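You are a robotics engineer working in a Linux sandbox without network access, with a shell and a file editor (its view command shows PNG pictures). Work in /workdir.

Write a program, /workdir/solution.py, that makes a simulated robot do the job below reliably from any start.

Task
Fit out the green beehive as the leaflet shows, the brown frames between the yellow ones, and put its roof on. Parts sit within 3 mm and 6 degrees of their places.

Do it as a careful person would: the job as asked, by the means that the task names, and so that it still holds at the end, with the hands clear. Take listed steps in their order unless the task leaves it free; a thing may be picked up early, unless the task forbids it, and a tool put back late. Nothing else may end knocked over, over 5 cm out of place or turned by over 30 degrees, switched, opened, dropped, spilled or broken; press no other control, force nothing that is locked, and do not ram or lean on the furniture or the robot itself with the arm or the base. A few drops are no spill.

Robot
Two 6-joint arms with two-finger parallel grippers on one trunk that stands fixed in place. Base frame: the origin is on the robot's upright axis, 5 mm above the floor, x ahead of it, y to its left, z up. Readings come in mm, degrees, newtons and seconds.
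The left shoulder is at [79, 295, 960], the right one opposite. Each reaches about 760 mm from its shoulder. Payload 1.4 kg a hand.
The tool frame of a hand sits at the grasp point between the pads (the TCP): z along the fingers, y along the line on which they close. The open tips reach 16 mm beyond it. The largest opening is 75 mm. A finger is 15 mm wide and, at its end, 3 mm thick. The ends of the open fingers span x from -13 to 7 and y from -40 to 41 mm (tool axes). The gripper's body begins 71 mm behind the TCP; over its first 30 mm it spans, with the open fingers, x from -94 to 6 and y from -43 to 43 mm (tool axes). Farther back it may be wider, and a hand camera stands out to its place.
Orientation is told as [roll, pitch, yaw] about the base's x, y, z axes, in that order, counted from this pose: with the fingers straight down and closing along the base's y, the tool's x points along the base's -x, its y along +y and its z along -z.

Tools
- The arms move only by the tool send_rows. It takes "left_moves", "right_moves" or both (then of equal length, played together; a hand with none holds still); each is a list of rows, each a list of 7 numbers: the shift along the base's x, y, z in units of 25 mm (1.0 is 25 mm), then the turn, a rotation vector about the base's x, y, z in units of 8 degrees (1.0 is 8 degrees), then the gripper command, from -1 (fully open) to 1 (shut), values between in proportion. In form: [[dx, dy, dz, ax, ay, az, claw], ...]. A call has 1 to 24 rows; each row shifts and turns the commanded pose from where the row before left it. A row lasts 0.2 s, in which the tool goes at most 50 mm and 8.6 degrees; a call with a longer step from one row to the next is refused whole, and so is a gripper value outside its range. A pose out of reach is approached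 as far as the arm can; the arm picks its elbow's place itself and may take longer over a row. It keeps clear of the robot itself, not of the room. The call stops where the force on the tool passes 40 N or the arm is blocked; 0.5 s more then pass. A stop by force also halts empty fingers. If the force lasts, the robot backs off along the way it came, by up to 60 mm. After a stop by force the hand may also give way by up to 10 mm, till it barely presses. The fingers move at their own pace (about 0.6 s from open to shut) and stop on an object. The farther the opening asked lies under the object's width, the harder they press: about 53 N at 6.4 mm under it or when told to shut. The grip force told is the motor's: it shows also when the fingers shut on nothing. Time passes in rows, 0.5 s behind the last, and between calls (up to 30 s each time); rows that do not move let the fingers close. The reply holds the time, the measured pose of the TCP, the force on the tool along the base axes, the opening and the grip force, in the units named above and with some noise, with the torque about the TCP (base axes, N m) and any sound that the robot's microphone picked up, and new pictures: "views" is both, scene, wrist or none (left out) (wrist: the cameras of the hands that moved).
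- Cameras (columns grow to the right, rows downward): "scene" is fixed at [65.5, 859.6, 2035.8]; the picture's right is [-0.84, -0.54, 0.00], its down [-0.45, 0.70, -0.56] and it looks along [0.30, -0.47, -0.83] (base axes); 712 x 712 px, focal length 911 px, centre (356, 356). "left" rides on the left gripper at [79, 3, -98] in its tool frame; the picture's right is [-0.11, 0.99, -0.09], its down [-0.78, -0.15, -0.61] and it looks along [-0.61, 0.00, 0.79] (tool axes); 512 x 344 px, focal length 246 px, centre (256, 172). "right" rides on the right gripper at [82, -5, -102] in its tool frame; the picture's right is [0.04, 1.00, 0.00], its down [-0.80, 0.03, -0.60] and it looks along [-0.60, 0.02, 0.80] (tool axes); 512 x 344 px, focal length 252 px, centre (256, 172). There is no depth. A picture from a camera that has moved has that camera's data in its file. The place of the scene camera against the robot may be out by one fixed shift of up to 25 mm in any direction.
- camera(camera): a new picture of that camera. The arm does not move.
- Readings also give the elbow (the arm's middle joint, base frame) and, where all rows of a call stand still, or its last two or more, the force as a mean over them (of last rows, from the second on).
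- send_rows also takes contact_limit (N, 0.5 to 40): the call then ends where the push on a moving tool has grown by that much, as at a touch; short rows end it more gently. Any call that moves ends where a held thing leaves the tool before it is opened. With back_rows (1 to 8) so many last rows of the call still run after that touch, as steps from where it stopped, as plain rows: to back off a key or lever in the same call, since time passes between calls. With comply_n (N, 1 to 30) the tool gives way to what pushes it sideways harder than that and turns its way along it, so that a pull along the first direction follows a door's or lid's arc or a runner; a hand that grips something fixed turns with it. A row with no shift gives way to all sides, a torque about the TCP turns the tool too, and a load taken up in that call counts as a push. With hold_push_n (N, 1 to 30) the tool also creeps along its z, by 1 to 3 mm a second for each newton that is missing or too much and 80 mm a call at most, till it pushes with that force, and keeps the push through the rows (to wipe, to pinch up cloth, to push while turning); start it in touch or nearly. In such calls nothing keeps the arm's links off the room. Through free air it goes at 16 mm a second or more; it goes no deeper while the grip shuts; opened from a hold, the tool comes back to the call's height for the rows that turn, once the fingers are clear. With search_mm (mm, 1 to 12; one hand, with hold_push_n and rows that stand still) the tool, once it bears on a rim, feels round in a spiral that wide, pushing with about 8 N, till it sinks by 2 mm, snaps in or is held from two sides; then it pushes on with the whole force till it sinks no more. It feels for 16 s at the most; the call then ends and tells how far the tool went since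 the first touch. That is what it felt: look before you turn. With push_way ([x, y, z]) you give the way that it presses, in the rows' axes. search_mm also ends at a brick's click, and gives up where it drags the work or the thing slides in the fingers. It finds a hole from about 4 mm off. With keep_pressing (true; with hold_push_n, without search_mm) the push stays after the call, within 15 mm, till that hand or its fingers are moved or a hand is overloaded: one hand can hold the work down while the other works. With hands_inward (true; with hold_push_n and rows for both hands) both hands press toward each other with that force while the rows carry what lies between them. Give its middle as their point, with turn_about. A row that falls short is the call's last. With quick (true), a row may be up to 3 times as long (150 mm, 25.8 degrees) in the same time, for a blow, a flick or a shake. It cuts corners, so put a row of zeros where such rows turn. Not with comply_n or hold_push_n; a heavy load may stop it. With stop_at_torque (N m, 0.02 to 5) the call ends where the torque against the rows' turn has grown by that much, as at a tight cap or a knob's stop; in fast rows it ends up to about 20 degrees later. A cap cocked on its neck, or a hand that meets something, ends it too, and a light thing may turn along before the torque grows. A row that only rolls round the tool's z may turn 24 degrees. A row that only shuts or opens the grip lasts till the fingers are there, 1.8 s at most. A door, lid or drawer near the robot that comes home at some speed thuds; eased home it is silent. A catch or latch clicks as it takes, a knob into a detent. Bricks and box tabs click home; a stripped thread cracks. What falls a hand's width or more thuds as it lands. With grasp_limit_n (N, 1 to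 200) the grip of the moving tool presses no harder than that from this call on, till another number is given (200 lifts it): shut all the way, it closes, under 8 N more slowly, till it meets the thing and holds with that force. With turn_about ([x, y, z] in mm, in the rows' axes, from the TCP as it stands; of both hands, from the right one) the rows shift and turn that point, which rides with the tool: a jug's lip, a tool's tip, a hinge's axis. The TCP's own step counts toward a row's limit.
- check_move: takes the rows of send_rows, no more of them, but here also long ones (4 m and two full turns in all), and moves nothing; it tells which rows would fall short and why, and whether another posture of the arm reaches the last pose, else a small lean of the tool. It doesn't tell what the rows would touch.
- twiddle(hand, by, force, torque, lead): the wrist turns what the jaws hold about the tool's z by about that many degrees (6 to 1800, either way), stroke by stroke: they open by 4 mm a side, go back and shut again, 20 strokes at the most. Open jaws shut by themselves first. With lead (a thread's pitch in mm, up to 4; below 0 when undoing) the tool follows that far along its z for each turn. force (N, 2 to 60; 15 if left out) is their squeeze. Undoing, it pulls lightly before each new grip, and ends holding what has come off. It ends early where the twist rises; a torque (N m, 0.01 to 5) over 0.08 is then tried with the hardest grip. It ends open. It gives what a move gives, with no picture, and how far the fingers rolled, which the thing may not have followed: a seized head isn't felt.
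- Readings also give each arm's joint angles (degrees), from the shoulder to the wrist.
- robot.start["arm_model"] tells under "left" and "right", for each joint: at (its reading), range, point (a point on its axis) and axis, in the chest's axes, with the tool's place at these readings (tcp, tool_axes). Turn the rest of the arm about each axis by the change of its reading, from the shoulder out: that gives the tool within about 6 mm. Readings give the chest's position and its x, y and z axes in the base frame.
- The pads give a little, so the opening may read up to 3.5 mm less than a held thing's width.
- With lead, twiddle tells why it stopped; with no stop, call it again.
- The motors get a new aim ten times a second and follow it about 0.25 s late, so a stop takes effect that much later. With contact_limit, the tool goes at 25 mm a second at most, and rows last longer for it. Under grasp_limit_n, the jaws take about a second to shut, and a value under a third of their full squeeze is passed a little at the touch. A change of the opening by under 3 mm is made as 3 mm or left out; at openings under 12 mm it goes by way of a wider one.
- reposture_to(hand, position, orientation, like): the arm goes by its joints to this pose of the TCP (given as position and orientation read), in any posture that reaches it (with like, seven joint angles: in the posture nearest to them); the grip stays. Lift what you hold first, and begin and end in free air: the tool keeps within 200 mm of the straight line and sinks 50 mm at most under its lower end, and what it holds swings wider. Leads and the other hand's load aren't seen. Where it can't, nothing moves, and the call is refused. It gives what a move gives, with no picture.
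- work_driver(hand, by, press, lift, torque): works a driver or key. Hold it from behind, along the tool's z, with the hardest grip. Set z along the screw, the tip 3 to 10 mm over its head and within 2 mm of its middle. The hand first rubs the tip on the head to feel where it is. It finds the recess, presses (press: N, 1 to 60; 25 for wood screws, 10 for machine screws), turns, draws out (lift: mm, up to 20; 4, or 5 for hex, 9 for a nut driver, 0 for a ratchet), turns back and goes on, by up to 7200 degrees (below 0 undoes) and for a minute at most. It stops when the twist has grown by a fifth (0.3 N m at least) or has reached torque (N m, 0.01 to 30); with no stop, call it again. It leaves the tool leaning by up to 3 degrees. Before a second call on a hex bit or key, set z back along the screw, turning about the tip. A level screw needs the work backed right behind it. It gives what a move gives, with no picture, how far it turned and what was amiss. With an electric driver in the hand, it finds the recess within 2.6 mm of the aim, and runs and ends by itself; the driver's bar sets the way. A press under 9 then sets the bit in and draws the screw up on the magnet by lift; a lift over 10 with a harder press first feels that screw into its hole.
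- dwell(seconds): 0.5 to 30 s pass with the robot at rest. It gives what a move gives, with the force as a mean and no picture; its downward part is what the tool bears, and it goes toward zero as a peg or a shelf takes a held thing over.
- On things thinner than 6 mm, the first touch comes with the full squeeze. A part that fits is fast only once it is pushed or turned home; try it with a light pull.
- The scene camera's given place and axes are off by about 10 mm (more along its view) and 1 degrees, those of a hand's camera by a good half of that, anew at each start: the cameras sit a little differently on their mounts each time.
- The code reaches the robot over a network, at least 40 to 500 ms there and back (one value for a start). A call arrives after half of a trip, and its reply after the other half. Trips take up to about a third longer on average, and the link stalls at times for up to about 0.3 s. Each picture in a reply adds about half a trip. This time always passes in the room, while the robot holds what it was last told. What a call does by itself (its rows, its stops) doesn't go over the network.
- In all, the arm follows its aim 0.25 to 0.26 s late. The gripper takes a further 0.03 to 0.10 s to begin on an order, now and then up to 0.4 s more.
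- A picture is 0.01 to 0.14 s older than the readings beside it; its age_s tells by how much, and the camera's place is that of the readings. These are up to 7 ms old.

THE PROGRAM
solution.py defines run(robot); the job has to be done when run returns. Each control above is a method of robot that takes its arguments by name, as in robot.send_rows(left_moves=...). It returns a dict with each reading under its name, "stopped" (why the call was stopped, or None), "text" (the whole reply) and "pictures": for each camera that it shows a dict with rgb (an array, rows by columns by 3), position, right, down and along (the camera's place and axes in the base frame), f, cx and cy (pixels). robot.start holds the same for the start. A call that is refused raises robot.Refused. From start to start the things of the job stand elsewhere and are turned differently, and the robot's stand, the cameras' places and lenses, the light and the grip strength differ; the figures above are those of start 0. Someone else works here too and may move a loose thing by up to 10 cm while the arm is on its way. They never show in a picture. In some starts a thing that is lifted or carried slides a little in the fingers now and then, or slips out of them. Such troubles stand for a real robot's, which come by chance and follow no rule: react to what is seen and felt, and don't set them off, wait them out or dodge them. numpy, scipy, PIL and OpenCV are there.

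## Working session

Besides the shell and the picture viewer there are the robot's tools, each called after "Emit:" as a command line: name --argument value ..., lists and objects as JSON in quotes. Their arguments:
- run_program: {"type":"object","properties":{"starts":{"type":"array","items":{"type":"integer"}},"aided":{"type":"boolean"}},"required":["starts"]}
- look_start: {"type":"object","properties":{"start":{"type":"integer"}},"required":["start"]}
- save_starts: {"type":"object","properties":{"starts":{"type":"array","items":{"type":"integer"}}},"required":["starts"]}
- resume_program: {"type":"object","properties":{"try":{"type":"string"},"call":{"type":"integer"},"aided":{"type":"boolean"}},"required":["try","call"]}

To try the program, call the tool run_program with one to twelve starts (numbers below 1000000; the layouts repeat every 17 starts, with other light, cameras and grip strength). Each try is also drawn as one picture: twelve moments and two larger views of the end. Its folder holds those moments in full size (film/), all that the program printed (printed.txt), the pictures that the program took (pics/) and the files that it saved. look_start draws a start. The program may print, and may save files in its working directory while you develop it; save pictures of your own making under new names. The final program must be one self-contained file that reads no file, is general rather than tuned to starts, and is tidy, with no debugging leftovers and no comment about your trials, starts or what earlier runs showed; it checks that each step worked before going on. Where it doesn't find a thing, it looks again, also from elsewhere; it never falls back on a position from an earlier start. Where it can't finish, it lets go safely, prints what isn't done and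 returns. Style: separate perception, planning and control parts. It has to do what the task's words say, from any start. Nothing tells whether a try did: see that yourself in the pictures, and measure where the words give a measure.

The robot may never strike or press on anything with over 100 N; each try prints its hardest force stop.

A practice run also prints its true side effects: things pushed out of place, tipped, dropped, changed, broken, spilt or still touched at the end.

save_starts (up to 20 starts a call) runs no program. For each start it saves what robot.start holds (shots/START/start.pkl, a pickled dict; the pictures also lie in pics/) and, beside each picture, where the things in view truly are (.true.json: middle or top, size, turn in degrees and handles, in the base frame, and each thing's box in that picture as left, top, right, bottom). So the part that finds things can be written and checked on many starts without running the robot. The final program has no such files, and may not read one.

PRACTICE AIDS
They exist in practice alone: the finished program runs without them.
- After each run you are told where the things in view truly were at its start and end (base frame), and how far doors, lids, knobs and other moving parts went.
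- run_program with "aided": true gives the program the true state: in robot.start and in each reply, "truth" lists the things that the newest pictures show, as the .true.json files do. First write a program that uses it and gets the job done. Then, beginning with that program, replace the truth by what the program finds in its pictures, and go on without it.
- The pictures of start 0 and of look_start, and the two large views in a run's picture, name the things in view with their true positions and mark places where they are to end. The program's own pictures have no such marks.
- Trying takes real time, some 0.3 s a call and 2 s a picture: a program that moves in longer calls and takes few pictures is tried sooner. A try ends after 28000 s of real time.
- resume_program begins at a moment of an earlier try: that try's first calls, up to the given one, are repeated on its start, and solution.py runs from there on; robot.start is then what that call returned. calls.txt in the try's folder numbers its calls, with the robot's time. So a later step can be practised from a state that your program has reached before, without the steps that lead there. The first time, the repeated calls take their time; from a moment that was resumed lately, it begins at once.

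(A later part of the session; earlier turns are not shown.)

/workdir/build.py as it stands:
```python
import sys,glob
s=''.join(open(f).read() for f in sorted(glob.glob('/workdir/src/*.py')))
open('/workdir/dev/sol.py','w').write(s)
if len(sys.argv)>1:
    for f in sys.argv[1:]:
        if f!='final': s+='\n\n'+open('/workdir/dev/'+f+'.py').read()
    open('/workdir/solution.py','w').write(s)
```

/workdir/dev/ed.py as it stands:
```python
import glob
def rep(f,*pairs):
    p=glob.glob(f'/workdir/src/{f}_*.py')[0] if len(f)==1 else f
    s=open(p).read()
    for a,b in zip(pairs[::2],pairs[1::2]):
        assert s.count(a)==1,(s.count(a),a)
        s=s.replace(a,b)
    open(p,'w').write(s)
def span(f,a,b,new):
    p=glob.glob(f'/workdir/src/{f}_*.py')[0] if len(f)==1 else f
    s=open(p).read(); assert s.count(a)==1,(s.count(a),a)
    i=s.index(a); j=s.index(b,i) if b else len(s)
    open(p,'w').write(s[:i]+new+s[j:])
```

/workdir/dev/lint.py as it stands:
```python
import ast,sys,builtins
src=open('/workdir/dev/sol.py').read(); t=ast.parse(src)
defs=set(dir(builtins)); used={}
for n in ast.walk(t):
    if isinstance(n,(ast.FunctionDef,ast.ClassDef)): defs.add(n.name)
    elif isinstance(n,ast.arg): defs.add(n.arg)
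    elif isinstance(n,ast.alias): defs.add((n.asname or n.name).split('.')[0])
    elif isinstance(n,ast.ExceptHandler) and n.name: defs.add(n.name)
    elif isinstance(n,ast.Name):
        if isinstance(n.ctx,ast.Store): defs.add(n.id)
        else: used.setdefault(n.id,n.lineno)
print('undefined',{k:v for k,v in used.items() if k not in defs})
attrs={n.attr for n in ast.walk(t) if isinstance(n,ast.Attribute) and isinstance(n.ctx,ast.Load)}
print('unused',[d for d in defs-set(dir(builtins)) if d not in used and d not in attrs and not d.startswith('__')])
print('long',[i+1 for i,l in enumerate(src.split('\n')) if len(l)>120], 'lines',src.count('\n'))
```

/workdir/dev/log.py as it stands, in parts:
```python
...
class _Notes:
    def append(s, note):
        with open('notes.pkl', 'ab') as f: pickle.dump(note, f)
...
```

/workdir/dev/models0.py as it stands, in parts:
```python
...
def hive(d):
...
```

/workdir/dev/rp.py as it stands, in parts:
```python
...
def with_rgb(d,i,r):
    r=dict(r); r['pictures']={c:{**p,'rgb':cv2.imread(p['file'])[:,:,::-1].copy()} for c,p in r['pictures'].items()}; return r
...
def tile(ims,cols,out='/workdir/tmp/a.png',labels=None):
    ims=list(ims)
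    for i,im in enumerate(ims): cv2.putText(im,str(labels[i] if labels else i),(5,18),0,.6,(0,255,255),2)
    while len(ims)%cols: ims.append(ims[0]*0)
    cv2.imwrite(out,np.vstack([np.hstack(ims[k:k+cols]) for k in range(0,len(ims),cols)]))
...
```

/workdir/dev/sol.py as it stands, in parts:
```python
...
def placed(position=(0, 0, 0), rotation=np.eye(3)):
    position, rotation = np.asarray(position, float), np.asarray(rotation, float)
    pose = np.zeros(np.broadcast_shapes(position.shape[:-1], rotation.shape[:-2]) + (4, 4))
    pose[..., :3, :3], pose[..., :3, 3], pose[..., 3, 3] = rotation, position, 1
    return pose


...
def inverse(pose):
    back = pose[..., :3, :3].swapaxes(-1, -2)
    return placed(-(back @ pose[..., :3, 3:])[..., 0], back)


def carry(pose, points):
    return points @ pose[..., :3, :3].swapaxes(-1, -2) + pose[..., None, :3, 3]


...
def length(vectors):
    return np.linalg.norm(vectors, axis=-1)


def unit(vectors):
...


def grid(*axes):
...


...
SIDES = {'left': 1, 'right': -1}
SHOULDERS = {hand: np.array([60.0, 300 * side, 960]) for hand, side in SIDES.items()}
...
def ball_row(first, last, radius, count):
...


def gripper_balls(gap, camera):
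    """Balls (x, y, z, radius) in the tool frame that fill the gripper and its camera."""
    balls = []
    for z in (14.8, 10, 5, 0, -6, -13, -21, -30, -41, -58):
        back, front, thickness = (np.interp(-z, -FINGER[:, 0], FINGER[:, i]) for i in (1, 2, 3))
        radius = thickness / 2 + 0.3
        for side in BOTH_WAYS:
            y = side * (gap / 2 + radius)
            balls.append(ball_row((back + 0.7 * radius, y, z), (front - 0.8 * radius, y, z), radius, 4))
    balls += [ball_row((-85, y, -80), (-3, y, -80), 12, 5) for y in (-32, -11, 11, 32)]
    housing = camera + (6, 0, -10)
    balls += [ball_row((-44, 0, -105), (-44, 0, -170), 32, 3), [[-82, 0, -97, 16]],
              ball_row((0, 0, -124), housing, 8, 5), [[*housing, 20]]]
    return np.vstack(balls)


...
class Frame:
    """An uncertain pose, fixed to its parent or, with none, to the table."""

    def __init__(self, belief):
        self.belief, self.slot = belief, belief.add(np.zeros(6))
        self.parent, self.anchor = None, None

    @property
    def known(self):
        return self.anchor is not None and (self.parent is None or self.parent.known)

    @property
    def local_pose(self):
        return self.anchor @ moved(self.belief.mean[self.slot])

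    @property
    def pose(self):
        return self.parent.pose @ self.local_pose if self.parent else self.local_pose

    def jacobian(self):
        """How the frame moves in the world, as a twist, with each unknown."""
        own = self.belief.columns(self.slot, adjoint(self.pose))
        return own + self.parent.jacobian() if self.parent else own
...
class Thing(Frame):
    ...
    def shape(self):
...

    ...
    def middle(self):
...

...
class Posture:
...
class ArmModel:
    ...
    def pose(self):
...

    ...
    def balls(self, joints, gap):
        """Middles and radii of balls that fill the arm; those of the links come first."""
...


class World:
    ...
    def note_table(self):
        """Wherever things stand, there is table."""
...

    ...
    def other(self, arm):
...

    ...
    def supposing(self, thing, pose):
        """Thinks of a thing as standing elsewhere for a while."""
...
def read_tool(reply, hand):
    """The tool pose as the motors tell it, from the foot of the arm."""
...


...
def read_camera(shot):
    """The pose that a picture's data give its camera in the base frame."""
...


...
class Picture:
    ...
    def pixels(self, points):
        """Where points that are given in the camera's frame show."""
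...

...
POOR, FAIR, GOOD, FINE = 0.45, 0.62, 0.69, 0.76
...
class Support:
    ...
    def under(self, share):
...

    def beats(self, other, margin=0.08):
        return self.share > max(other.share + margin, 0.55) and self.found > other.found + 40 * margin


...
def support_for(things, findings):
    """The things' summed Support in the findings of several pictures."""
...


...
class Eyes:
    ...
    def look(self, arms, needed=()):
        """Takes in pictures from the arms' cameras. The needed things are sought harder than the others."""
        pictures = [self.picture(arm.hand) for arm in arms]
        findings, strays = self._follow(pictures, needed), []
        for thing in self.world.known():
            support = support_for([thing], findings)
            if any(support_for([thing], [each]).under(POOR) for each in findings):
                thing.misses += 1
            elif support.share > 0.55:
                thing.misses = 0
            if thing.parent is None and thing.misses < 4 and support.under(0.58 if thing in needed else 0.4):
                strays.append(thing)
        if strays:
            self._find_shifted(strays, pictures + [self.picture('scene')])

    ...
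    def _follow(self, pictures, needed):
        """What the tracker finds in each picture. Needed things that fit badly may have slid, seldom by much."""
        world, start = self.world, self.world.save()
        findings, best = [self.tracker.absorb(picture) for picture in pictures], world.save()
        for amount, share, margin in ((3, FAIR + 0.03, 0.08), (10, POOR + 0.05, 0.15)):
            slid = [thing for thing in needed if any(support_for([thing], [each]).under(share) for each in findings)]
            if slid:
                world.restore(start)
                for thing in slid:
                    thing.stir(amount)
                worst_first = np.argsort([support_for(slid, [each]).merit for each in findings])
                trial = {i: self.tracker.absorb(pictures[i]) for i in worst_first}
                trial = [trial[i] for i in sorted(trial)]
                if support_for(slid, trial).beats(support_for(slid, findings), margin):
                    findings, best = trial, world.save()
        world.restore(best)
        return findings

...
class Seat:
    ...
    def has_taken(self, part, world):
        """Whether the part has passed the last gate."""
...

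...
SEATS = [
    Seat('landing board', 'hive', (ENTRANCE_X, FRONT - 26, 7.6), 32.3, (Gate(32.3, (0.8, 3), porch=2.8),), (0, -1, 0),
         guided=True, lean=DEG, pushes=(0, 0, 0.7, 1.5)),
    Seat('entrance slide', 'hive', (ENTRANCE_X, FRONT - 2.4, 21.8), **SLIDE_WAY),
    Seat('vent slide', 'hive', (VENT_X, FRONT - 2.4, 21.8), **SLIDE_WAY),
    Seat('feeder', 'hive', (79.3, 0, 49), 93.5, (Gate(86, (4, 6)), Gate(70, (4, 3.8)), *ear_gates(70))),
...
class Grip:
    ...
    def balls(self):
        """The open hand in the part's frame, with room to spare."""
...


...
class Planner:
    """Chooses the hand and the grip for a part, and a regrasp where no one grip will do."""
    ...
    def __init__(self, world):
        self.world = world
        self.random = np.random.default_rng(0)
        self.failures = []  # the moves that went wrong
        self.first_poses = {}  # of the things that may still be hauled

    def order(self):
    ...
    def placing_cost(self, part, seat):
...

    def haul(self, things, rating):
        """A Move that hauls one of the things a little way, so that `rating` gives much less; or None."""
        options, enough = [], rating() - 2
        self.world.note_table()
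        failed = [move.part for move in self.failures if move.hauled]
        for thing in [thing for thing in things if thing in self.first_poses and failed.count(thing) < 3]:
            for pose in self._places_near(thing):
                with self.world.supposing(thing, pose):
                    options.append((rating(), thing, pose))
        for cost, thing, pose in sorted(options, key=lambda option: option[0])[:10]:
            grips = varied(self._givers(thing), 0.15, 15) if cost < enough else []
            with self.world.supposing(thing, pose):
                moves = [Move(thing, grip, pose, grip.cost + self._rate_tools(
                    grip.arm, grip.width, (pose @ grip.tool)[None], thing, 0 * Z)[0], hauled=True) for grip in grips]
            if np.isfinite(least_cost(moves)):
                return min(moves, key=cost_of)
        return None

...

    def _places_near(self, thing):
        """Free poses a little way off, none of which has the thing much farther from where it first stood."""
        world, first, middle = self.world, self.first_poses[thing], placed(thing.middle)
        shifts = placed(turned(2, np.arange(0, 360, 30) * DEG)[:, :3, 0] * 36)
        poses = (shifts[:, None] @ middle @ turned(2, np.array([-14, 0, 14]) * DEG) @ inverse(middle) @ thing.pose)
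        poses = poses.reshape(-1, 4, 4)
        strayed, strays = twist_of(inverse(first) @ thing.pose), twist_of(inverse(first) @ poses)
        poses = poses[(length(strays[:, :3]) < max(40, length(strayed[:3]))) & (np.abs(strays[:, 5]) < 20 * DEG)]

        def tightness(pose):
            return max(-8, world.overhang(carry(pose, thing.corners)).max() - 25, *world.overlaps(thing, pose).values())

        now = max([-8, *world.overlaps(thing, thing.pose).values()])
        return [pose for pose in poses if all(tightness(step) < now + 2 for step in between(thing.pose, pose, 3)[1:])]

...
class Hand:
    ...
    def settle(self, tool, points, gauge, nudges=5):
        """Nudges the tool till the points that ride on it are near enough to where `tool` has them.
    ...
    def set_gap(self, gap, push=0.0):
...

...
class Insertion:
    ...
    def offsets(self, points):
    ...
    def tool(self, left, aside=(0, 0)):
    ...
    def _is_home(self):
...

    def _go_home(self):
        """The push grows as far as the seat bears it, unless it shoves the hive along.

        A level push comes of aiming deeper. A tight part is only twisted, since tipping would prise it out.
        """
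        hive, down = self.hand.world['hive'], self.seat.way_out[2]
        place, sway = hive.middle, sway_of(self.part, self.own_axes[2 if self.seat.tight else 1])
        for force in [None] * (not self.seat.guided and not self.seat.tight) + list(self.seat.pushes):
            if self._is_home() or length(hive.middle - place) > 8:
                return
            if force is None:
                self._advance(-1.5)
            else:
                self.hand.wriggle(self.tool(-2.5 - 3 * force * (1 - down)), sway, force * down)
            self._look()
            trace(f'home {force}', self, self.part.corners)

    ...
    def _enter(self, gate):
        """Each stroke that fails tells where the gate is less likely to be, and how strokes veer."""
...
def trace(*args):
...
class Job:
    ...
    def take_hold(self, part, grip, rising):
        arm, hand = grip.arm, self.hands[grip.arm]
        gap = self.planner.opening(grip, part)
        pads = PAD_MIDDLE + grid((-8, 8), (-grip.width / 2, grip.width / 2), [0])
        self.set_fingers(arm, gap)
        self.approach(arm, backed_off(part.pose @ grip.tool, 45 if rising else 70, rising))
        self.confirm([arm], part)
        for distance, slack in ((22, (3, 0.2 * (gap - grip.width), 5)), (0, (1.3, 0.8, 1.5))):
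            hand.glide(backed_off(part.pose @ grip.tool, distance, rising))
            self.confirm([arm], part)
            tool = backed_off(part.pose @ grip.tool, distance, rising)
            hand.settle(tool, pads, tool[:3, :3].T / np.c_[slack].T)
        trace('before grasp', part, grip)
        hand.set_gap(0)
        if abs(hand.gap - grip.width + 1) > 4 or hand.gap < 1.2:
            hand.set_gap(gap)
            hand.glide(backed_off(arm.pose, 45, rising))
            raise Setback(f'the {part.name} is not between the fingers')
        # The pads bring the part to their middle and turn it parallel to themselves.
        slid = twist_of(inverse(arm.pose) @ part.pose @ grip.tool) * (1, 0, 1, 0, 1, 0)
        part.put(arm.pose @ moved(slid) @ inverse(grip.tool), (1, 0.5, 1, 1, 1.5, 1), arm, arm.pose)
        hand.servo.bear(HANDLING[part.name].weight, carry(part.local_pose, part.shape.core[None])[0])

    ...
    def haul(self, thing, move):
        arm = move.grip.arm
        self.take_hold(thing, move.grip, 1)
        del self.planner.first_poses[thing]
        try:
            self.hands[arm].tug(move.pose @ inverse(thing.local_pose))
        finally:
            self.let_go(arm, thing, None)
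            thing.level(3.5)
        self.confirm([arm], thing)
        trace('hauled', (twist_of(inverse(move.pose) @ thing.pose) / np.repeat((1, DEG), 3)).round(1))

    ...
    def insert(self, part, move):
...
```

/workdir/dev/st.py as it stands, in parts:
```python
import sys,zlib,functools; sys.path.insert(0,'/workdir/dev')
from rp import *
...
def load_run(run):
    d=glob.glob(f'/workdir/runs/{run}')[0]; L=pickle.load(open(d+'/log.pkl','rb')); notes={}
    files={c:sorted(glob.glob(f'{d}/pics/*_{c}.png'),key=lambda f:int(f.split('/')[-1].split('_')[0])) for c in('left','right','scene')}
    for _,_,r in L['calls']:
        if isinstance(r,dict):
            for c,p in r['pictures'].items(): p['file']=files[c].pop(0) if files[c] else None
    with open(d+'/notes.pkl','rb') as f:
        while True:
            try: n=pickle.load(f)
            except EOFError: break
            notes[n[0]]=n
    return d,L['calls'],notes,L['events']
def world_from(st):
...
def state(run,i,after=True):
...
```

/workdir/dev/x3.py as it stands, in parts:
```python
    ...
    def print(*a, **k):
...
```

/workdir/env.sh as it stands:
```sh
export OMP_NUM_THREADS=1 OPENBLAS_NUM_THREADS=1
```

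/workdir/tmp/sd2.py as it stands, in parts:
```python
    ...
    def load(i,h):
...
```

```bash
cd /workdir; . ./env.sh; cat > tmp/hs.py <<'E'
# best side views of a hand's camera housing, with the balls drawn
import sys; sys.path.insert(0,'/workdir/dev')
from st import *
ims=[];lab=[]
for a in sys.argv[1:]:
    run,h=a.split(':'); run=run.replace('_','_start'); d,calls,notes,_=load_run(run); c=[]
    for i,n in notes.items():
        if n[1] in(h,'scene'): continue
        W=world_from(pickle.loads(zlib.decompress(n[2]))); W.belief.mean=n[3]
        for k,q in n[4].items(): W.arms[k].posture=Posture(**q)
        A,B=W.arms[h],W.arms[n[1]]; cam=B.pose@B.camera_mount; p=(inverse(cam)@A.pose@A.camera_mount)[:3,3]; v=unit((inverse(A.pose@A.camera_mount)@cam)[:3,3])
        if p[2]>0 and abs(p[0])<.85*p[2] and abs(p[1])<.5*p[2] and (p[1]>0 or abs(p[0])>.4*p[2]): c.append((abs(v[0])**3/length(p),i))
    seen=[]
    for _,i in sorted(c)[::-1]:
        if len(seen)<2 and all(abs(i-j)>40 for j in seen): seen.append(i)
    for i in seen:
        W,pic,_=state(run,i); A=W.arms[h]; V=inverse(pic.pose); m,r=A.balls(A.posture.joints,A.posture.gap); s=carry(V,m); px=pic.pixels(s)
        c0=pic.pixels(carry(V@A.pose,A.camera_mount[:3,3][None]))[0]; z=(V@A.pose@A.camera_mount)[2,3]; k=380/(170*pic.focal/z)
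        rgb=with_rgb(d,i,calls[i][2])['pictures'][notes[i][1]]['rgb']; M=np.array([[k,0,190-k*c0[0]],[0,k,190-k*c0[1]]]); im=cv2.warpAffine((255*(rgb/255.)**.6).astype(np.uint8),M,(380,380),flags=cv2.INTER_CUBIC)
        for j in range(len(m)-6,len(m)): cv2.circle(im,tuple(int(x) for x in M@np.r_[px[j],1]),int(k*r[j]*pic.focal/s[j,2]),(0,255,0),1)
        cv2.circle(im,(190,190),2,(255,0,0),-1); ims.append(im); lab.append(f'{a}:{i} {A.camera_mount[:3,3].round()}')
tile(ims,4,labels=lab)
E
python tmp/hs.py 025_127:left 025_127:right 025_126:left 025_126:right; python - <<'E'
import sys; sys.path.insert(0,'/workdir/dev')
from tworld import *
M=[]
for s in range(37):
    r=pickle.load(open(f'/workdir/shots/{s}/start.pkl','rb'))
    M+=[(inverse(placed(SHOULDERS[h])@read_tool(r,h))@read_camera(r['pictures'][h]))[:3,3] for h in SIDES]
M=np.array(M); N=np.c_[M@(-.6,0,.8),M@(.8,0,.6),M[:,1]]; print(np.percentile(N,[0,10,50,90,100],axis=0))
E
```

```text
[[-136.2    -0.46  -13.31]
 [-133.59    1.65  -10.96]
 [-130.34    4.74    0.08]
 [-125.23    8.16   11.51]
 [-118.48    9.77   13.53]]
```

View /workdir/tmp/a.png

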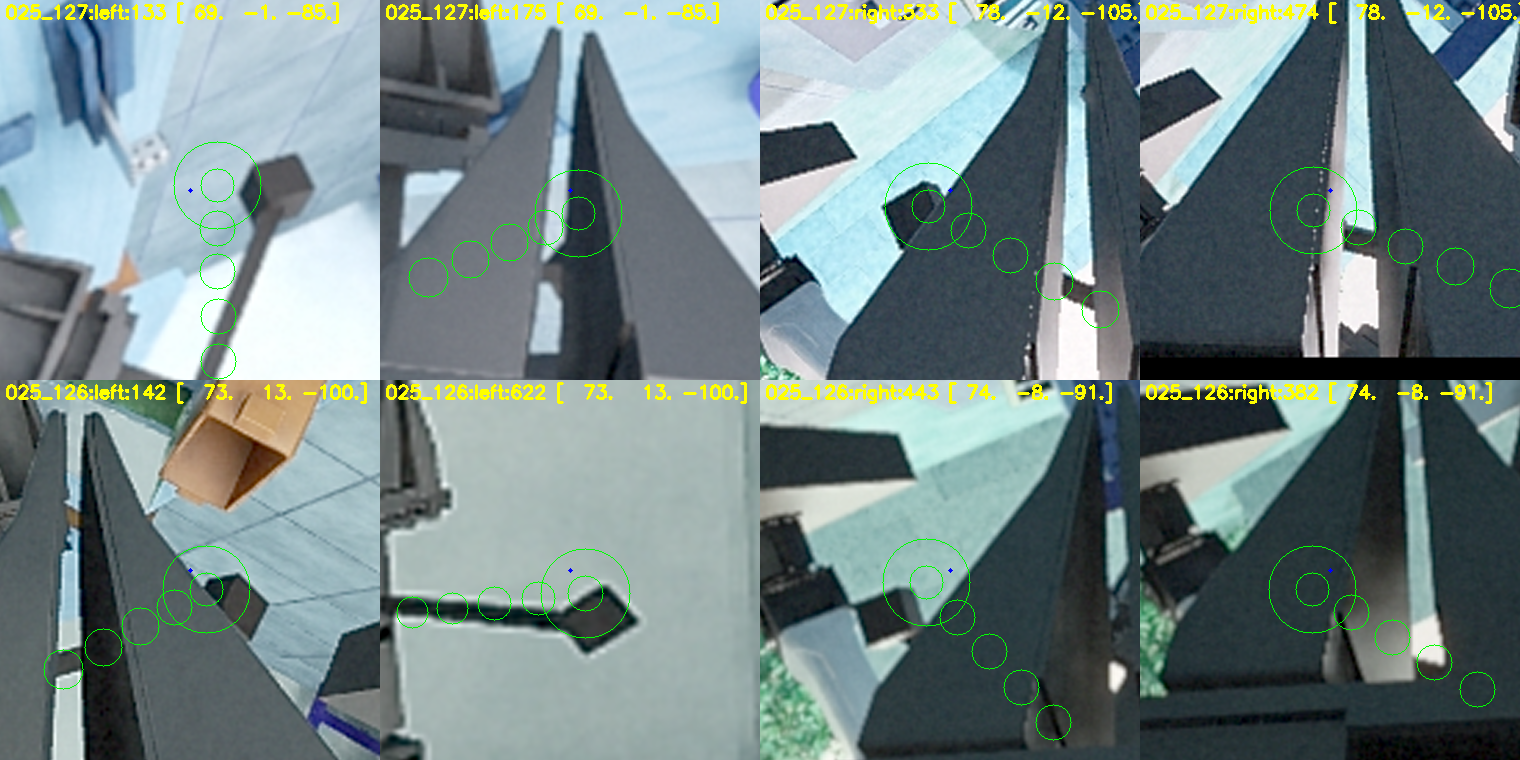

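```bash
cd /workdir; . ./env.sh; cat > tmp/hc.py <<'E'
# carve the camera housing in the tool frame
import sys; sys.path.insert(0,'/workdir/dev')
from st import *
np.set_printoptions(precision=0,suppress=True,linewidth=200)
xs,ys,zs=np.arange(-10,131,2.),np.arange(-36,37,2.),np.arange(-160,-59,2.); G=grid(xs,ys,zs); ims=[];lab=[]; res=[]
for a in sys.argv[2:]:
  run=a.replace('_','_start'); load_run.cache_clear(); d,calls,notes,_=load_run(run)
  for h in SIDES:
    n_in=np.zeros(len(G)); n_br=np.zeros(len(G)); used=[]
    for i,n in notes.items():
        if n[1] in(h,'scene'): continue
        W=world_from(pickle.loads(zlib.decompress(n[2]))); W.belief.mean=n[3]
        for k,q in n[4].items(): W.arms[k].posture=Posture(**q)
        A,B=W.arms[h],W.arms[n[1]]; cam=B.pose@B.camera_mount; p=(inverse(cam)@A.pose@A.camera_mount)[:3,3]; v=(inverse(A.pose)@cam)[:3,3]
        if not(p[2]>0 and abs(p[0])<.9*p[2] and abs(p[1])<.58*p[2]) or length(p)>420 or any(length(v-u)<15 for u in used): continue
        used.append(v); sh=with_rgb(d,i,calls[i][2])['pictures'][n[1]]; g=sh['rgb'].max(2)
        s=carry(inverse(cam)@A.pose,G); px=np.round(s[:,:2]/s[:,2:]*sh['f']+(sh['cx']-.5,sh['cy']-.5)).astype(int); ok=(px>=0).all(1)&(px<g.shape[::-1]).all(1)
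        n_in[ok]+=1; n_br[ok]+=g[px[ok,1],px[ok,0]]>85
    sh=(n_br/np.maximum(n_in,1)).reshape(len(xs),len(ys),len(zs))
    from scipy.ndimage import uniform_filter
    u=uniform_filter(sh,9); u[xs<55]=1; k=np.unravel_index(u.argmin(),u.shape); c=np.array([xs[k[0]],ys[k[1]],zs[k[2]]]); near=(length(G-c)<24)&(sh.ravel()<.08); c=G[near].mean(0)
    r=calls[0][2]; told=(inverse(placed(SHOULDERS[h])@read_tool(r,h))@read_camera(r['pictures'][h]))[:3,3]
    print(a,h,len(used),'housing',c,'side',round((near.sum()*8)**(1/3)),'told',told,'est',A.camera_mount[:3,3]); res.append(sh)
pickle.dump(res,open(sys.argv[1],'wb'))
E
(python tmp/hc.py tmp/h1.pkl 025_127 025_126 025_125 025_124 & python tmp/hc.py tmp/h2.pkl 025_123 025_122 025_121 025_120; wait)
```

```text
025_123 left 10 housing [  79.    7. -122.] side 27 told [ 83.   9. -99.] est [ 76.   7. -90.]
025_123 right 27 housing [  87.   -8. -117.] side 25 told [  80.  -13. -103.] est [  81.  -16. -107.]
025_122 left 16 housing [  82.    8. -121.] side 30 told [ 79.   4. -98.] est [ 76.   6. -98.]
025_122 right 29 housing [  84.  -11. -119.] side 18 told [  86.   -6. -103.] est [ 81.  -8. -99.]
025_121 left 9 housing [  85.   11. -121.] side 19 told [ 84.   7. -99.] est [  88.    6. -107.]
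025_121 right 38 housing [  85.  -11. -119.] side 21 told [  77.   -7. -102.] est [  75.  -11. -100.]
025_120 left 17 housing [  85.   16. -117.] side 9 told [  84.   11. -100.] est [  79.    9. -100.]
025_120 right 27 housing [  83.   -7. -118.] side 18 told [  79.   -2. -102.] est [ 81.  -3. -99.]
025_127 left 9 housing [  88.   12. -120.] side 26 told [ 77.   6. -98.] est [ 69.  -1. -85.]
025_127 right 31 housing [  85.   -9. -117.] side 20 told [  78.  -13. -102.] est [  78.  -12. -105.]
025_126 left 12 housing [  85.   11. -120.] side 29 told [  80.    9. -102.] est [  73.   13. -100.]
025_126 right 28 housing [  83.  -11. -119.] side 19 told [  79.  -12. -101.] est [ 74.  -8. -91.]
025_125 left 51 housing [  82.    6. -119.] side 22 told [ 77.   8. -98.] est [ 71.   7. -99.]
025_125 right 19 housing [  51.  -23. -148.] side 23 told [  77.   -6. -102.] est [  79.   -9. -115.]
025_124 left 8 housing [  73.  -36. -158.] side 5 told [  84.    3. -101.] est [ 70.   1. -91.]
025_124 right 37 housing [  85.  -12. -119.] side 25 told [  82.  -11. -103.] est [ 83.  -9. -99.]
```

```bash
cd /workdir; . ./env.sh; python - <<'E'
import pickle,numpy as np,cv2
R=pickle.load(open('tmp/h1.pkl','rb'))+pickle.load(open('tmp/h2.pkl','rb'))
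L=np.mean(R[0::2],0); Rr=np.mean(R[1::2],0)
rows=[]
for V,yi in((L,22),(Rr,14)):
    a=V[:,yi-1:yi+2].mean(1).T; b=V[:,:,19:23].mean(2).T
    im=np.vstack([a,np.zeros((1,a.shape[1])),b]); im=cv2.resize(np.clip(im/0.6*255,0,255).astype(np.uint8),None,fx=7,fy=7,interpolation=cv2.INTER_LINEAR); im=cv2.cvtColor(im,cv2.COLOR_GRAY2BGR)
    for x in range(0,131,20): cv2.line(im,(int((x+11)*3.5),0),(int((x+11)*3.5),im.shape[0]),(0,160,0)); cv2.putText(im,str(x),(int((x+11)*3.5),12),0,.4,(0,255,255))
    for z in range(-160,-59,20): cv2.line(im,(0,int((z+161)*3.5)),(im.shape[1],int((z+161)*3.5)),(0,160,0)); cv2.putText(im,str(z),(0,int((z+161)*3.5)),0,.4,(0,255,255))
    for y in(-20,0,20): v=int(52*7+(y+37)*3.5); cv2.line(im,(0,v),(im.shape[1],v),(0,160,0)); cv2.putText(im,str(y),(0,v),0,.4,(0,255,255))
    rows.append(im)
cv2.imwrite('tmp/a.png',np.hstack(rows))
E
grep -n "gripper_balls\|camera_mount\[" src/*.py
```

```text
src/a_geometry.py:176:def gripper_balls(gap, camera):
src/c_belief.py:216:        groups = {**LINK_BALLS, 6: gripper_balls(gap, self.camera_mount[:3, 3])}
src/e_planning.py:353:        balls = gripper_balls(self.width + 12, self.arm.camera_mount[:3, 3])
src/e_planning.py:377:    balls = {width: gripper_balls(width + 6, arm.camera_mount[:3, 3]) for width in {grip.width for grip in grips}}
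```

View /workdir/tmp/a.png

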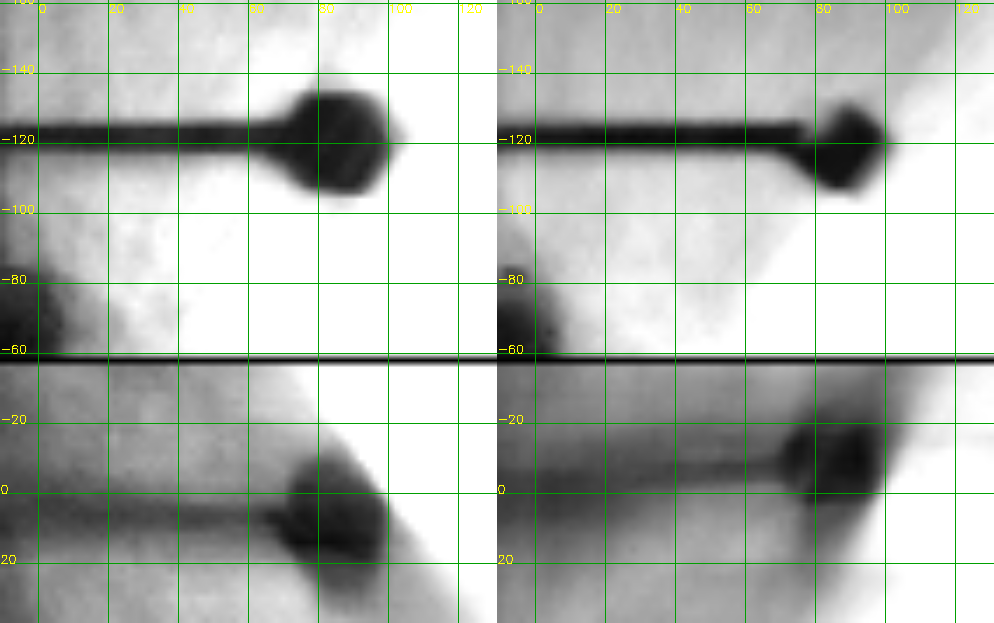

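```bash
cd /workdir; . ./env.sh; grep -n "^SIDES\|^SHOULDERS" src/*.py; cd dev; python - <<'E'
from ed import rep, span
rep('a','def gripper_balls(gap, camera):','def gripper_balls(gap, hand):',
'''    housing = camera + (6, 0, -10)
''','''    housing = (86, 8 * SIDES[hand], -120)
''','''ball_row((0, 0, -124), housing, 8, 5), [[*housing, 20]]]''','''ball_row((0, 3 * SIDES[hand], -122), housing, 8, 6), [[*housing, 20]]]''')
rep('c','gripper_balls(gap, self.camera_mount[:3, 3])','gripper_balls(gap, self.hand)')
rep('e','gripper_balls(self.width + 12, self.arm.camera_mount[:3, 3])','gripper_balls(self.width + 12, self.arm.hand)',
'gripper_balls(width + 6, arm.camera_mount[:3, 3])','gripper_balls(width + 6, arm.hand)',
'''        self.first_poses = {}  # of the things that may still be hauled
''','''        self.first_poses, self.hauls = {}, Counter()
''',
'''        """A Move that hauls one of the things a little way, so that `rating` gives much less; or None."""
        options, enough = [], rating() - 2
        self.world.note_table()
        failed = [move.part for move in self.failures if move.hauled]
        for thing in [thing for thing in things if thing in self.first_poses and failed.count(thing) < 3]:
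            for pose in self._places_near(thing):
''','''        """A Move that hauls one of the things a little way, so that `rating` gives much less; or None.

        A thing is hauled again, or a longer way, only where nothing else will do.
        """
        enough, failed = rating() - 2, [move.part for move in self.failures if move.hauled]
        things = [thing for thing in things if thing in self.first_poses and failed.count(thing) < 3]
        self.world.note_table()
        moves = (self._haul([thing for thing in things if self.hauls[thing] in hauls], way, rating, enough)
                 for hauls, way in [((0,), 36)] + [((1, 2), 36), ((0, 1, 2), 72)] * bool(np.isinf(enough)))
        return next(filter(None, moves), None)

    def _haul(self, things, way, rating, enough):
        options = []
        for thing in things:
            for pose in self._places_near(thing, way):
''',
'''    def _places_near(self, thing):
        """Free poses a little way off,''','''    def _places_near(self, thing, way):
        """Free poses that far off,''','[:, :3, 0] * 36)','[:, :3, 0] * way)')
rep('h','''        del self.planner.first_poses[thing]
''','''        self.planner.hauls[thing] += 1
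''',
'''            hand.settle(tool, pads, tool[:3, :3].T / np.c_[slack].T)
        trace('before grasp', part, grip)
        hand.set_gap(0)
''','''            hand.settle(tool, pads, tool[:3, :3].T / np.c_[slack].T)
            if length((arm.pose - tool)[:3, 3]) > 9:
                break
        else:
            trace('before grasp', part, grip)
            hand.set_gap(0)
''')
rep('d','''    def beats(self, other, margin=0.08):
        return self.share > max(other.share + margin, 0.55) and self.found > other.found + 40 * margin
''','''    @property
    def is_lacking(self):
        """A shadow over one edge is enough to spoil the share of a thing that shows but little."""
        return self.under(POOR - 5 / (self.expected + 2))

    def beats(self, other, share=0.08, points=3):
        return self.share > max(other.share + share, 0.55) and self.found > other.found + points
''','''support_for([thing], [each]).under(POOR) for each''','''support_for([thing], [each]).is_lacking for each''',
'''        for amount, share, margin in ((3, FAIR + 0.03, 0.08), (10, POOR + 0.05, 0.15)):''','''        for amount, share, margins in ((3, FAIR + 0.03, (0.08, 8)), (10, POOR + 0.05, (0.15, 14))):''',
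'''support_for(slid, findings), margin):''','''support_for(slid, findings), *margins):''')
rep('g','''            if self._is_home() or length(hive.middle - place) > 8:
''','''            if self._is_home() or self._is_beside() or length(hive.middle - place) > 8:
''','''    def _go_home(self):''','''    def _is_beside(self):
        *aside, left = self.offsets(self.part.corners).mean(0)
        return self.seat.tight and np.hypot(*aside) > 2.5 and left > 0.8 * self.seat.depth * self.part.scale

    def _go_home(self):''')
E
cd ..; python build.py; python dev/lint.py; tmp/t 025_120 480 900 150 | grep -B7 -A1 "SETBACK" | grep -v "nudge\|lined\|lookout" | head -30
```

```text
src/a_geometry.py:101:SIDES = {'left': 1, 'right': -1}
src/a_geometry.py:102:SHOULDERS = {hand: np.array([60.0, 300 * side, 960]) for hand, side in SIDES.items()}
undefined {}
unused ['_', 'args']
long [] lines 3151
482 hover 94.8 aim [0. 0.] [-0.7 -1.6 98.3] [0.1 -0.0 0.1] max 98.4 hive:80/47,74/221 brood:80/85,74/79
485 stroke [0.8 -2.3 86.9] [-0.4 -1.1 -0.1] max 87.5 hive:80/76,73/221 brood:80/84,74/64
486 caught [-3.4 -0.2 67.3] [0.3 0.6 -0.1] max 67.7 hive:80/76,73/221 brood:80/84,74/64
487 SETBACK the brood frame catches on something
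487 MOVE ('brood frame', 'r72 w19 [-0.0 18.5 105.6]', 5.5, 'seat')
--
791 SEATED landing board [0.1 -0.2 0.2 -0.2 0.1 0.1] hive:77/366,77/338,80/346
798 examine 0.72/90 0.72/85
798 sought entrance slide 0.72/85 True [523. 51. 53.]
798 SEATED entrance slide [0.4 0.0 0.1 0.3 0.3 -0.1] hive:78/382,76/360,75/332
807 examine 0.78/191 0.64/221
807 sought honey frame 0.78/191 True [575. -35. 80.]
807 SEATED honey frame [-11.1 0.3 -2.9 2.6 8.3 -1.4] hive:82/293,82/385,83/322
807 SETBACK the honey frame does not sit right
807 MOVE ('honey frame', 'l52 w18 [0.0 0.0 104.3]', 2.7, 'seat')
```

```bash
cd /workdir; . ./env.sh; tmp/t 025_120 440 487 130 | grep MOVE; python tmp/cl.py 025_120 482 487 right; tmp/t 025_120 670 785 130 | grep -v "nudge\|lined\|lookout" | tail -22;
```

```text
451 MOVE ('brood frame', 'r72 w18 [0.0 18.6 104.4]', 8.5, 'seat')
487 MOVE ('brood frame', 'r72 w19 [-0.0 18.5 105.6]', 5.5, 'seat')
483 [592.2 -16.1 221.6] [ 40.4  53.   53.9  25.2 -61.5 -35.9] F [0.2 1.1 0.3] low 157 48.3 hive 126 [  86.   -8. -120.] 20.0
486 [594.4 -15.8 202.7] [ 40.3  52.8  59.3  18.1 -61.4 -36. ] F [ 1.6  1.  -1.3] low 136 39.8 hive 126 [  86.   -8. -120.] 20.0
487 [594.1 -15.5 271.4] [ 40.3  53.3  42.3  35.3 -61.4 -36.3] F [-2.5 -2.5 -1.8] low 174 78.7 hive 126 [  86.   -8. -120.] 20.0
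670 stroke [-0.6 -0.4 3.1] [0.3 0.1 0.0] max 3.5 hive:84/62,75/134 honey:-,67/14
673 home None [-0.7 -0.6 -0.3] [0.1 0.4 0.0] max -0.1 hive:84/62,76/136 honey:-,64/10
678 examine 0.65/35 0.67/34
678 SEATED honey frame [-0.4 -0.0 0.0 -0.0 -0.0 0.1] hive:83/133,76/156
678 MOVE ('honey frame', 'r56 w18 [0.0 -18.6 104.4]', 12.5, 'l44 w18 [0.0 34.0 104.4]')
694 before grasp [-0.5 -0.2 -0.0 0.8 -0.2 0.1] gap 40.0 rack:81/347 honey:80/46
697 lifted [-0.7 0.2 -0.2 0.6 -0.3 0.1] gap 18.0 honey:71/79
718 before grasp [-0.9 -0.7 0.4 0.2 -0.5 0.1] gap 40.0 honey:79/102
723 MOVE ('honey frame', 'l44 w19 [-0.0 34.3 104.1]', 4.5, 'seat')
739 hover 94.8 aim [0. 0.] [4.0 0.1 98.5] [0.0 -0.3 -0.4] max 98.6 hive:77/247,78/381 honey:74/92,77/92
743 stroke [0.8 -2.3 86.6] [-0.3 0.3 -0.0] max 87.0 hive:78/294,79/380 honey:73/72,78/88
747 hover 24.2 aim [0. 0.] [0.3 0.7 30.2] [-0.1 0.1 0.2] max 30.4 hive:79/213,78/359 honey:77/33,74/51
754 stroke [0.3 3.0 23.9] [0.7 0.4 -0.2] max 24.7 hive:81/188,80/370 honey:75/26,73/53
757 hover 24.2 aim [ 0.1 -0.9] [0.6 -1.4 26.4] [-0.2 0.1 0.0] max 26.7 hive:82/210,79/373 honey:76/31,74/62
762 stroke [0.8 -0.6 18.8] [0.5 0.0 -0.0] max 19.4 hive:82/199,80/379 honey:71/19,74/56
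765 hover 6.9 aim [0. 0.] [-0.3 -0.5 13.7] [0.2 0.1 0.1] max 13.9 hive:83/193,78/390 honey:68/14,74/53
768 stroke [-0.6 0.2 0.5] [0.1 0.1 0.2] max 0.6 hive:83/217,79/393 honey:-,60/51
773 examine 0.69/102 0.70/103
773 SEATED honey frame [-0.1 0.2 0.1 -0.0 -0.0 -0.1] hive:78/243,79/410
```

```bash
cd /workdir; . ./env.sh; for r in 125 126 127 105; do echo == $r; grep -v "nudge\|lined\|lookout\|shifted" runs/025_start$r/trace.txt | grep -B4 -A1 "SETBACK the \(roof\|crown\|cell\)" | tr -s ' ' | cut -c1-140; done
```

```text
== 125
1079 home None [0.9 -1.4 2.4] [-0.2 -0.2 0.0] max 3.0 hive:78/51,83/205 crown:77/135,78/44
1082 home 0 [1.1 -2.2 2.5] [-0.3 -0.2 -0.3] max 3.2 hive:84/89,83/184 crown:79/153,76/32
1085 home 2 [1.7 -1.5 2.5] [-0.2 -0.1 -0.1] max 3.0 hive:78/44,83/200 crown:79/153,77/45
1088 home 5 [1.8 -1.8 2.7] [-0.0 0.1 -0.1] max 2.8 hive:80/40,83/199 crown:78/139,76/45
1089 SETBACK the crown board does not go home
1100 MOVE ('crown board', 'l50 w16 [0.5 0.2 17.9]', 2.0, 'seat') cpu 303 sim 1769 wall 2441
== 126
969 MOVE ('roof', 'r40 w17 [0.0 0.0 54.9]', 1.6, 'seat') cpu 270 sim 1574 wall 2089
984 before grasp [-0.1 -0.6 1.3 -0.1 -0.5 -1.1] gap 38.4 roof:74/150
987 lifted [-0.3 0.3 1.0 0.5 -0.4 0.0] gap 18.7 roof:72/158
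999 caught [-1.1 -1.7 29.2] [0.6 0.1 0.2] max 30.4 hive:-,80/99 roof:77/168,75/192
1000 SETBACK the roof catches on something
1010 MOVE ('roof', 'r40 w20 [0.7 -0.0 55.3]', 2.0, 'seat') cpu 281 sim 1664 wall 2192
== 127
959 examine 0.74/40 0.77/44
959 sought vent slide 0.77/44 True [472. -97. 55.]
959 SEATED vent slide [-0.6 -0.3 -0.1 0.1 -0.1 -0.7] hive:81/231,81/204,85/150
959 MOVE ('roof', 'l28 w17 [0.0 0.0 56.2]', 11.7, 'table') cpu 299 sim 1588 wall 2054
968 SETBACK the roof is not where it was
984 examine 0.72/116 0.75/130
== 105
964 home 2.5 [-0.4 -0.3 0.7] [0.2 -0.1 0.0] max 0.8 hive:81/88,88/186 feed :77/37,46/11
969 examine 0.77/77 0.79/75
969 SEATED feed bung [-0.1 0.5 0.0 0.4 0.0 -0.0] hive:87/147,87/198 crown:80/89,81/21
969 MOVE ('cell plug', 'l20 w31 [0.0 0.0 21.3]', 1.1, 'seat') cpu 248 sim 1727 wall 2218
980 SETBACK the cell plug is not where it was
980 MOVE ('cell plug', 'l20 w31 [0.0 0.0 21.3]', 1.0, 'seat') cpu 252 sim 1754 wall 2239
```

```bash
cd /workdir; . ./env.sh; python tmp/bp.py 025_126 992 1001 13 | cut -c1-140; tmp/t 025_127 959 1093 120 | grep "MOVE\|sought roof\|SETB\|SEATED roof"; tmp/t 025_125 1060 1079 130 | grep -v "nudge\|lined\|lookout" | tail -4; python tmp/bp.py 025_125 1072 1089 10 | grep " F " | cut -c1-120; python dev/st.py 1 025_127:968 025_105:980
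```

```text
993 15 [520.8 -63.6 984.9] [  4.6 -37.6  65.2] F [-3.  -0.1 -4.6] 18.7 | [ 2.  -5.4 45.   1. ] [0.3 0. ]
994     [ 2.  -5.4 45.   1. ] [0.3 0. ] lookout [
995 5 [227.1 468.2 999.1] [ 0.  -2.5 45.4] F [ 0.4 -0.4 -0.7] 3.4 | [ 2.  -5.4 45.   1. ] [0.3 0. ]
996 23 [ 436.9  120.4 1071.9] [-41.7  55.6  62.4] F [0.9 0.1 0.6] 3.4 | [ 2.  -5.4 45.   1. ] [0.3 0. ]
999 6 [524.9 -62.9 968.9] [  3.2 -38.6  66.1] F [ 1.6  0.4 -3.7] 18.7 | [-0.7 -1.1 29.   1. ] [0.3 0. ] caught [-1.1
1000 6 [523.3 -63.3 985.1] [  3.8 -38.   65.8] F [-5.6 -0.9 -5.5] 18.7 | [ 0.9 -2.6 45.   0. ] [0.3 0. ] SETBACK the
1001 14 [ 422.3 -328.8 1043.3] [  7.3 -18.    2.4] F [ 2.3 -1.  -3.4] 18.7 | [293.4  -2.8 103.   20. ] [0.3 0. ]
959 MOVE ('roof', 'l28 w17 [0.0 0.0 56.2]', 11.7, 'table')
968 SETBACK the roof is not where it was
984 MOVE ('roof', 'l28 w17 [0.0 0.0 56.2]', 11.7, 'table')
1013 MOVE ('roof', 'r52 w17 [0.0 0.0 56.2]', 3.0, 'seat')
1064 SEATED roof [0.2 -0.4 -0.1 0.1 -0.0 0.3] hive:-,82/98
1071 hover 7.4 aim [0. 0.] [1.4 -1.3 13.7] [-0.0 0.1 0.0] max 13.8 hive:-,84/155 crown:76/160,79/66
1076 stroke [0.6 -1.0 2.2] [-0.1 -0.2 -0.1] max 2.8 hive:76/48,84/206 crown:77/122,78/44
1079 home None [0.9 -1.4 2.4] [-0.2 -0.2 0.0] max 3.0 hive:78/51,83/205 crown:77/135,78/44
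1072 2 [602.2 204.7 889.7] [ -6.3 -45.8 -54.1] F [-1.  -0.2 -1.6] 15.1 | [ 0.6  0.4 11.9  0. ] [11.9  0. ]
1073 2 [602.  204.3 889.8] [ -5.9 -45.5 -54.6] F [ 0.   0.5 -1.5] 15.1 | [-0.2  0.9 11.9  0. ] [11.9  0. ] lined [0.4
1074 4 [601.8 204.3 877.9] [ -6.1 -45.7 -54.5] F [ 0.2  0.3 -0.6] 15.1 | [-0.2  0.9  0.9  0. ] [0.9 0. ]
1077 4 [602.  204.6 877.8] [ -6.1 -45.6 -54.4] F [-1.1 -0.7  0.6] 15.1 | [-0.2  0.9  0.9  0. ] [0.9 0. ]
1080 24 [601.4 203.5 877.9] [ -6.1 -46.  -54.8] F [-3.3 -0.2 -0.7] 15.1 | [-0.2  0.9  0.9  0. ] [0.9 0. ]
1083 24 [602.  202.7 877.1] [ -6.1 -46.4 -54.7] F [-3.8  0.   2.1] 15.1 | [-0.2  0.9  0.9  0. ] [0.9 0. ]
1086 24 [602.2 202.1 876.9] [ -5.7 -47.1 -54.9] F [-2.2  0.9  0.9] 15.1 | [0.6 0.4 0.9 0. ] [0.9 0. ]
1089 6 [602.2 203.1 903.3] [ -5.4 -47.4 -55. ] F [-0.9 -0.1 -2.7] 15.1 | [ 0.6  0.4 26.9  0. ] [26.9  0. ] SETBACK the
```

View /workdir/tmp/a.png

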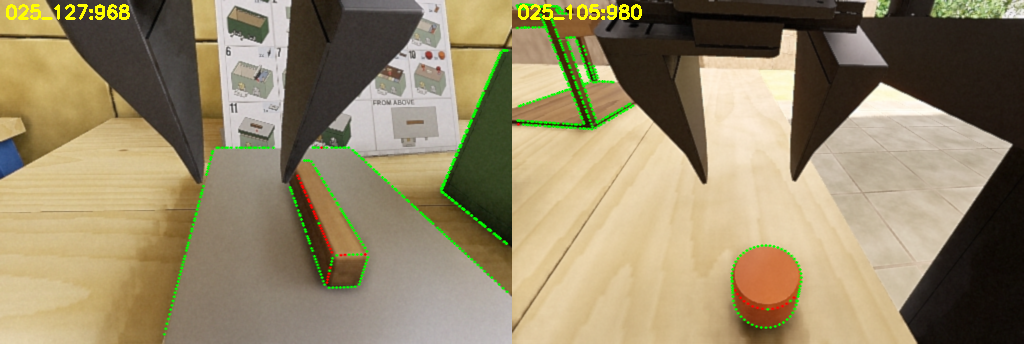

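```bash
cd /workdir; . ./env.sh; cd dev; python - <<'E'
from ed import rep, span
rep('g','''        if not self.seat.has_taken(self.part, self.hand.world):
            for gate in self.seat.gates:
                self._enter(gate)
        self._go_home()
        if not self._is_home():
''','''        """A part that has just gone in may seem a little short of home; without the hand that shows better."""
        gates = () if self.seat.has_taken(self.part, self.hand.world) else self.seat.gates
        for gate in gates:
            self._enter(gate)
        self._go_home()
        if not self._is_home(3 if gates else 1.3):
''','''    def _is_home(self):
        left = self.offsets(self.part.corners)[:, 2]
        return left.mean() + left.min() < 2.6
''','''    def _is_home(self, allowance=1.3):
        left = self.offsets(self.part.corners)[:, 2]
        return (left.mean() + left.min()) / 2 < allowance
''','max(stop, 0))) > 9:','max(stop, 0))) > 12:')
E
cd ..; python build.py; python dev/lint.py; cat > tmp/far.py <<'E'
import sys; sys.path.insert(0,'/workdir/dev')
from st import *
W,_,_=state('025_start113',116); W0,_,_=state('025_start113',90); P=Planner(W); h=W['hive']; P.first_poses={h:W0['hive'].pose}; P.hauls[h]=1
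import time; t=time.time()
r=partial(P.placing_cost,W['roof'],SEATS[-1]); print(r()); m=P.haul([h],r); print(m and (m.pose-h.pose)[:3,3],time.time()-t)
with W.supposing(h,m.pose): print(r())
E
(python tmp/far.py > tmp/o1 2>&1; python dev/tworld.py 'range(0,17,4)' >> tmp/o1 2>&1 ) & python dev/mock.py 3 6 > tmp/o2 2>&1; wait; cat tmp/o1 tmp/o2 | tr -s ' '
```

```text
undefined {}
unused ['args', '_']
long [] lines 3152
0.7958159724496188
None 0.21386289596557617
Traceback (most recent call last):
 File "/workdir/tmp/far.py", line 6, in <module>
 with W.supposing(h,m.pose): print(r())
 ^^^^^^
AttributeError: 'NoneType' object has no attribute 'pose'
 0 l-0/1 l40/11 l4Hr-68Hl44/2 l36/1 l40/1 r64/9 r64/6 r60Hl48/1 r68Hl44/1 r80Hl32/3 r52/3 l32/2 l-20/0 l40/2 39
 4 r16/1 l8Hr-88Hl-44/1 r40Hl-68Hr44/2 l24Tr36/1 r52/4 r40/2 r40/1 r40/1 r40/1 r32/5 l52/3 r36/2 r32/2 l56/3 37
 8 l8/1 l24Hr124Hl44/1 l40/12 l32Tr36/1 r40/6 r44/3 r56/3 r64/4 r48/2 r52Hl48/4 r44/2 r28/1 r44/2 l28Tr52/2 36
12 l-0/1 l-0Hr124Hl44/1 l-0Hr124Hl44/1 l48/2 l52/3 r52/4 r56/3 r60/4 r52/3 r64Hl36/3 l44/2 l40/2 l-28/0 l40/1 37
16 r36/2 l-12Hr-68Hl44/2 l-0Hr96Hl44/2 l40/1 l36/3 r60/9 r68Hl52/1 r80Hl52Hr64/3 r60/4 r72Hl32/4 l36/1 l32/3 l-16/1 l32/1 59
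lookouts dist, angle, elev [[284.0, 344.0, 452.0], [46.0, 90.0, 116.0], [15.0, 34.0, 56.0]]
 hive haul 0.9
 entrance slide hand 13.6
 entrance slide hand 6.7
 vent slide hand 14.3
 vent slide hand 6.5
 honey frame hand 12.3
3 calls 404 pics 324 open 0 73
 entrance slide hand 13.5
 entrance slide hand 6.1
 vent slide hand 13.3
 vent slide hand 6.2
 honey frame hand 11.0
 rack haul 1.4
6 calls 413 pics 324 open 0 159
```

```bash
cd /workdir; . ./env.sh; sed -i "s/113',116)/113',171)/" tmp/far.py; python tmp/far.py; python - <<'E'
import sys; sys.path.insert(0,'/workdir/dev')
from st import *
for i in (60,90,110,171,1100):
  try:
    W,_,_=state('025_start113',i); print(i,W['hive'].middle.round(),Planner(W).placing_cost(W['roof'],SEATS[-1]))
  except ValueError: pass
E
```

```text
inf
[-36.83  -4.07   0.  ] 2.463078022003174
1.712534591848994
90 [573. -87.  75.] 4.664824566608113
110 [545. -99.  75.] 0.8173047369150804
171 [ 636. -131.   75.] inf
1100 [ 636. -130.   75.] inf
```

```bash
cd /workdir; . ./env.sh; cd dev; python - <<'E'
from ed import rep, span
span('e',"        things = [thing for thing in things if thing in self.first_poses and failed","    def _haul(",'''        ways = (36, 72, 108) if np.isinf(enough) else (36,)
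        things = [thing for thing in things
                  if thing in self.first_poses and self.hauls[thing] < len(ways) and failed.count(thing) < 3]
        self.world.note_table()
        return next(filter(None, (self._haul(things, way, rating, enough) for way in ways)), None)

''')
E
cd ..; python build.py; python dev/lint.py; python tmp/far.py; cp -r src bak/src_v13; python build.py log tr
```

```text
undefined {}
unused ['args', '_']
long [] lines 3152
inf
[-36.83  -4.07   0.  ] 2.433540105819702
1.712534591848994
```

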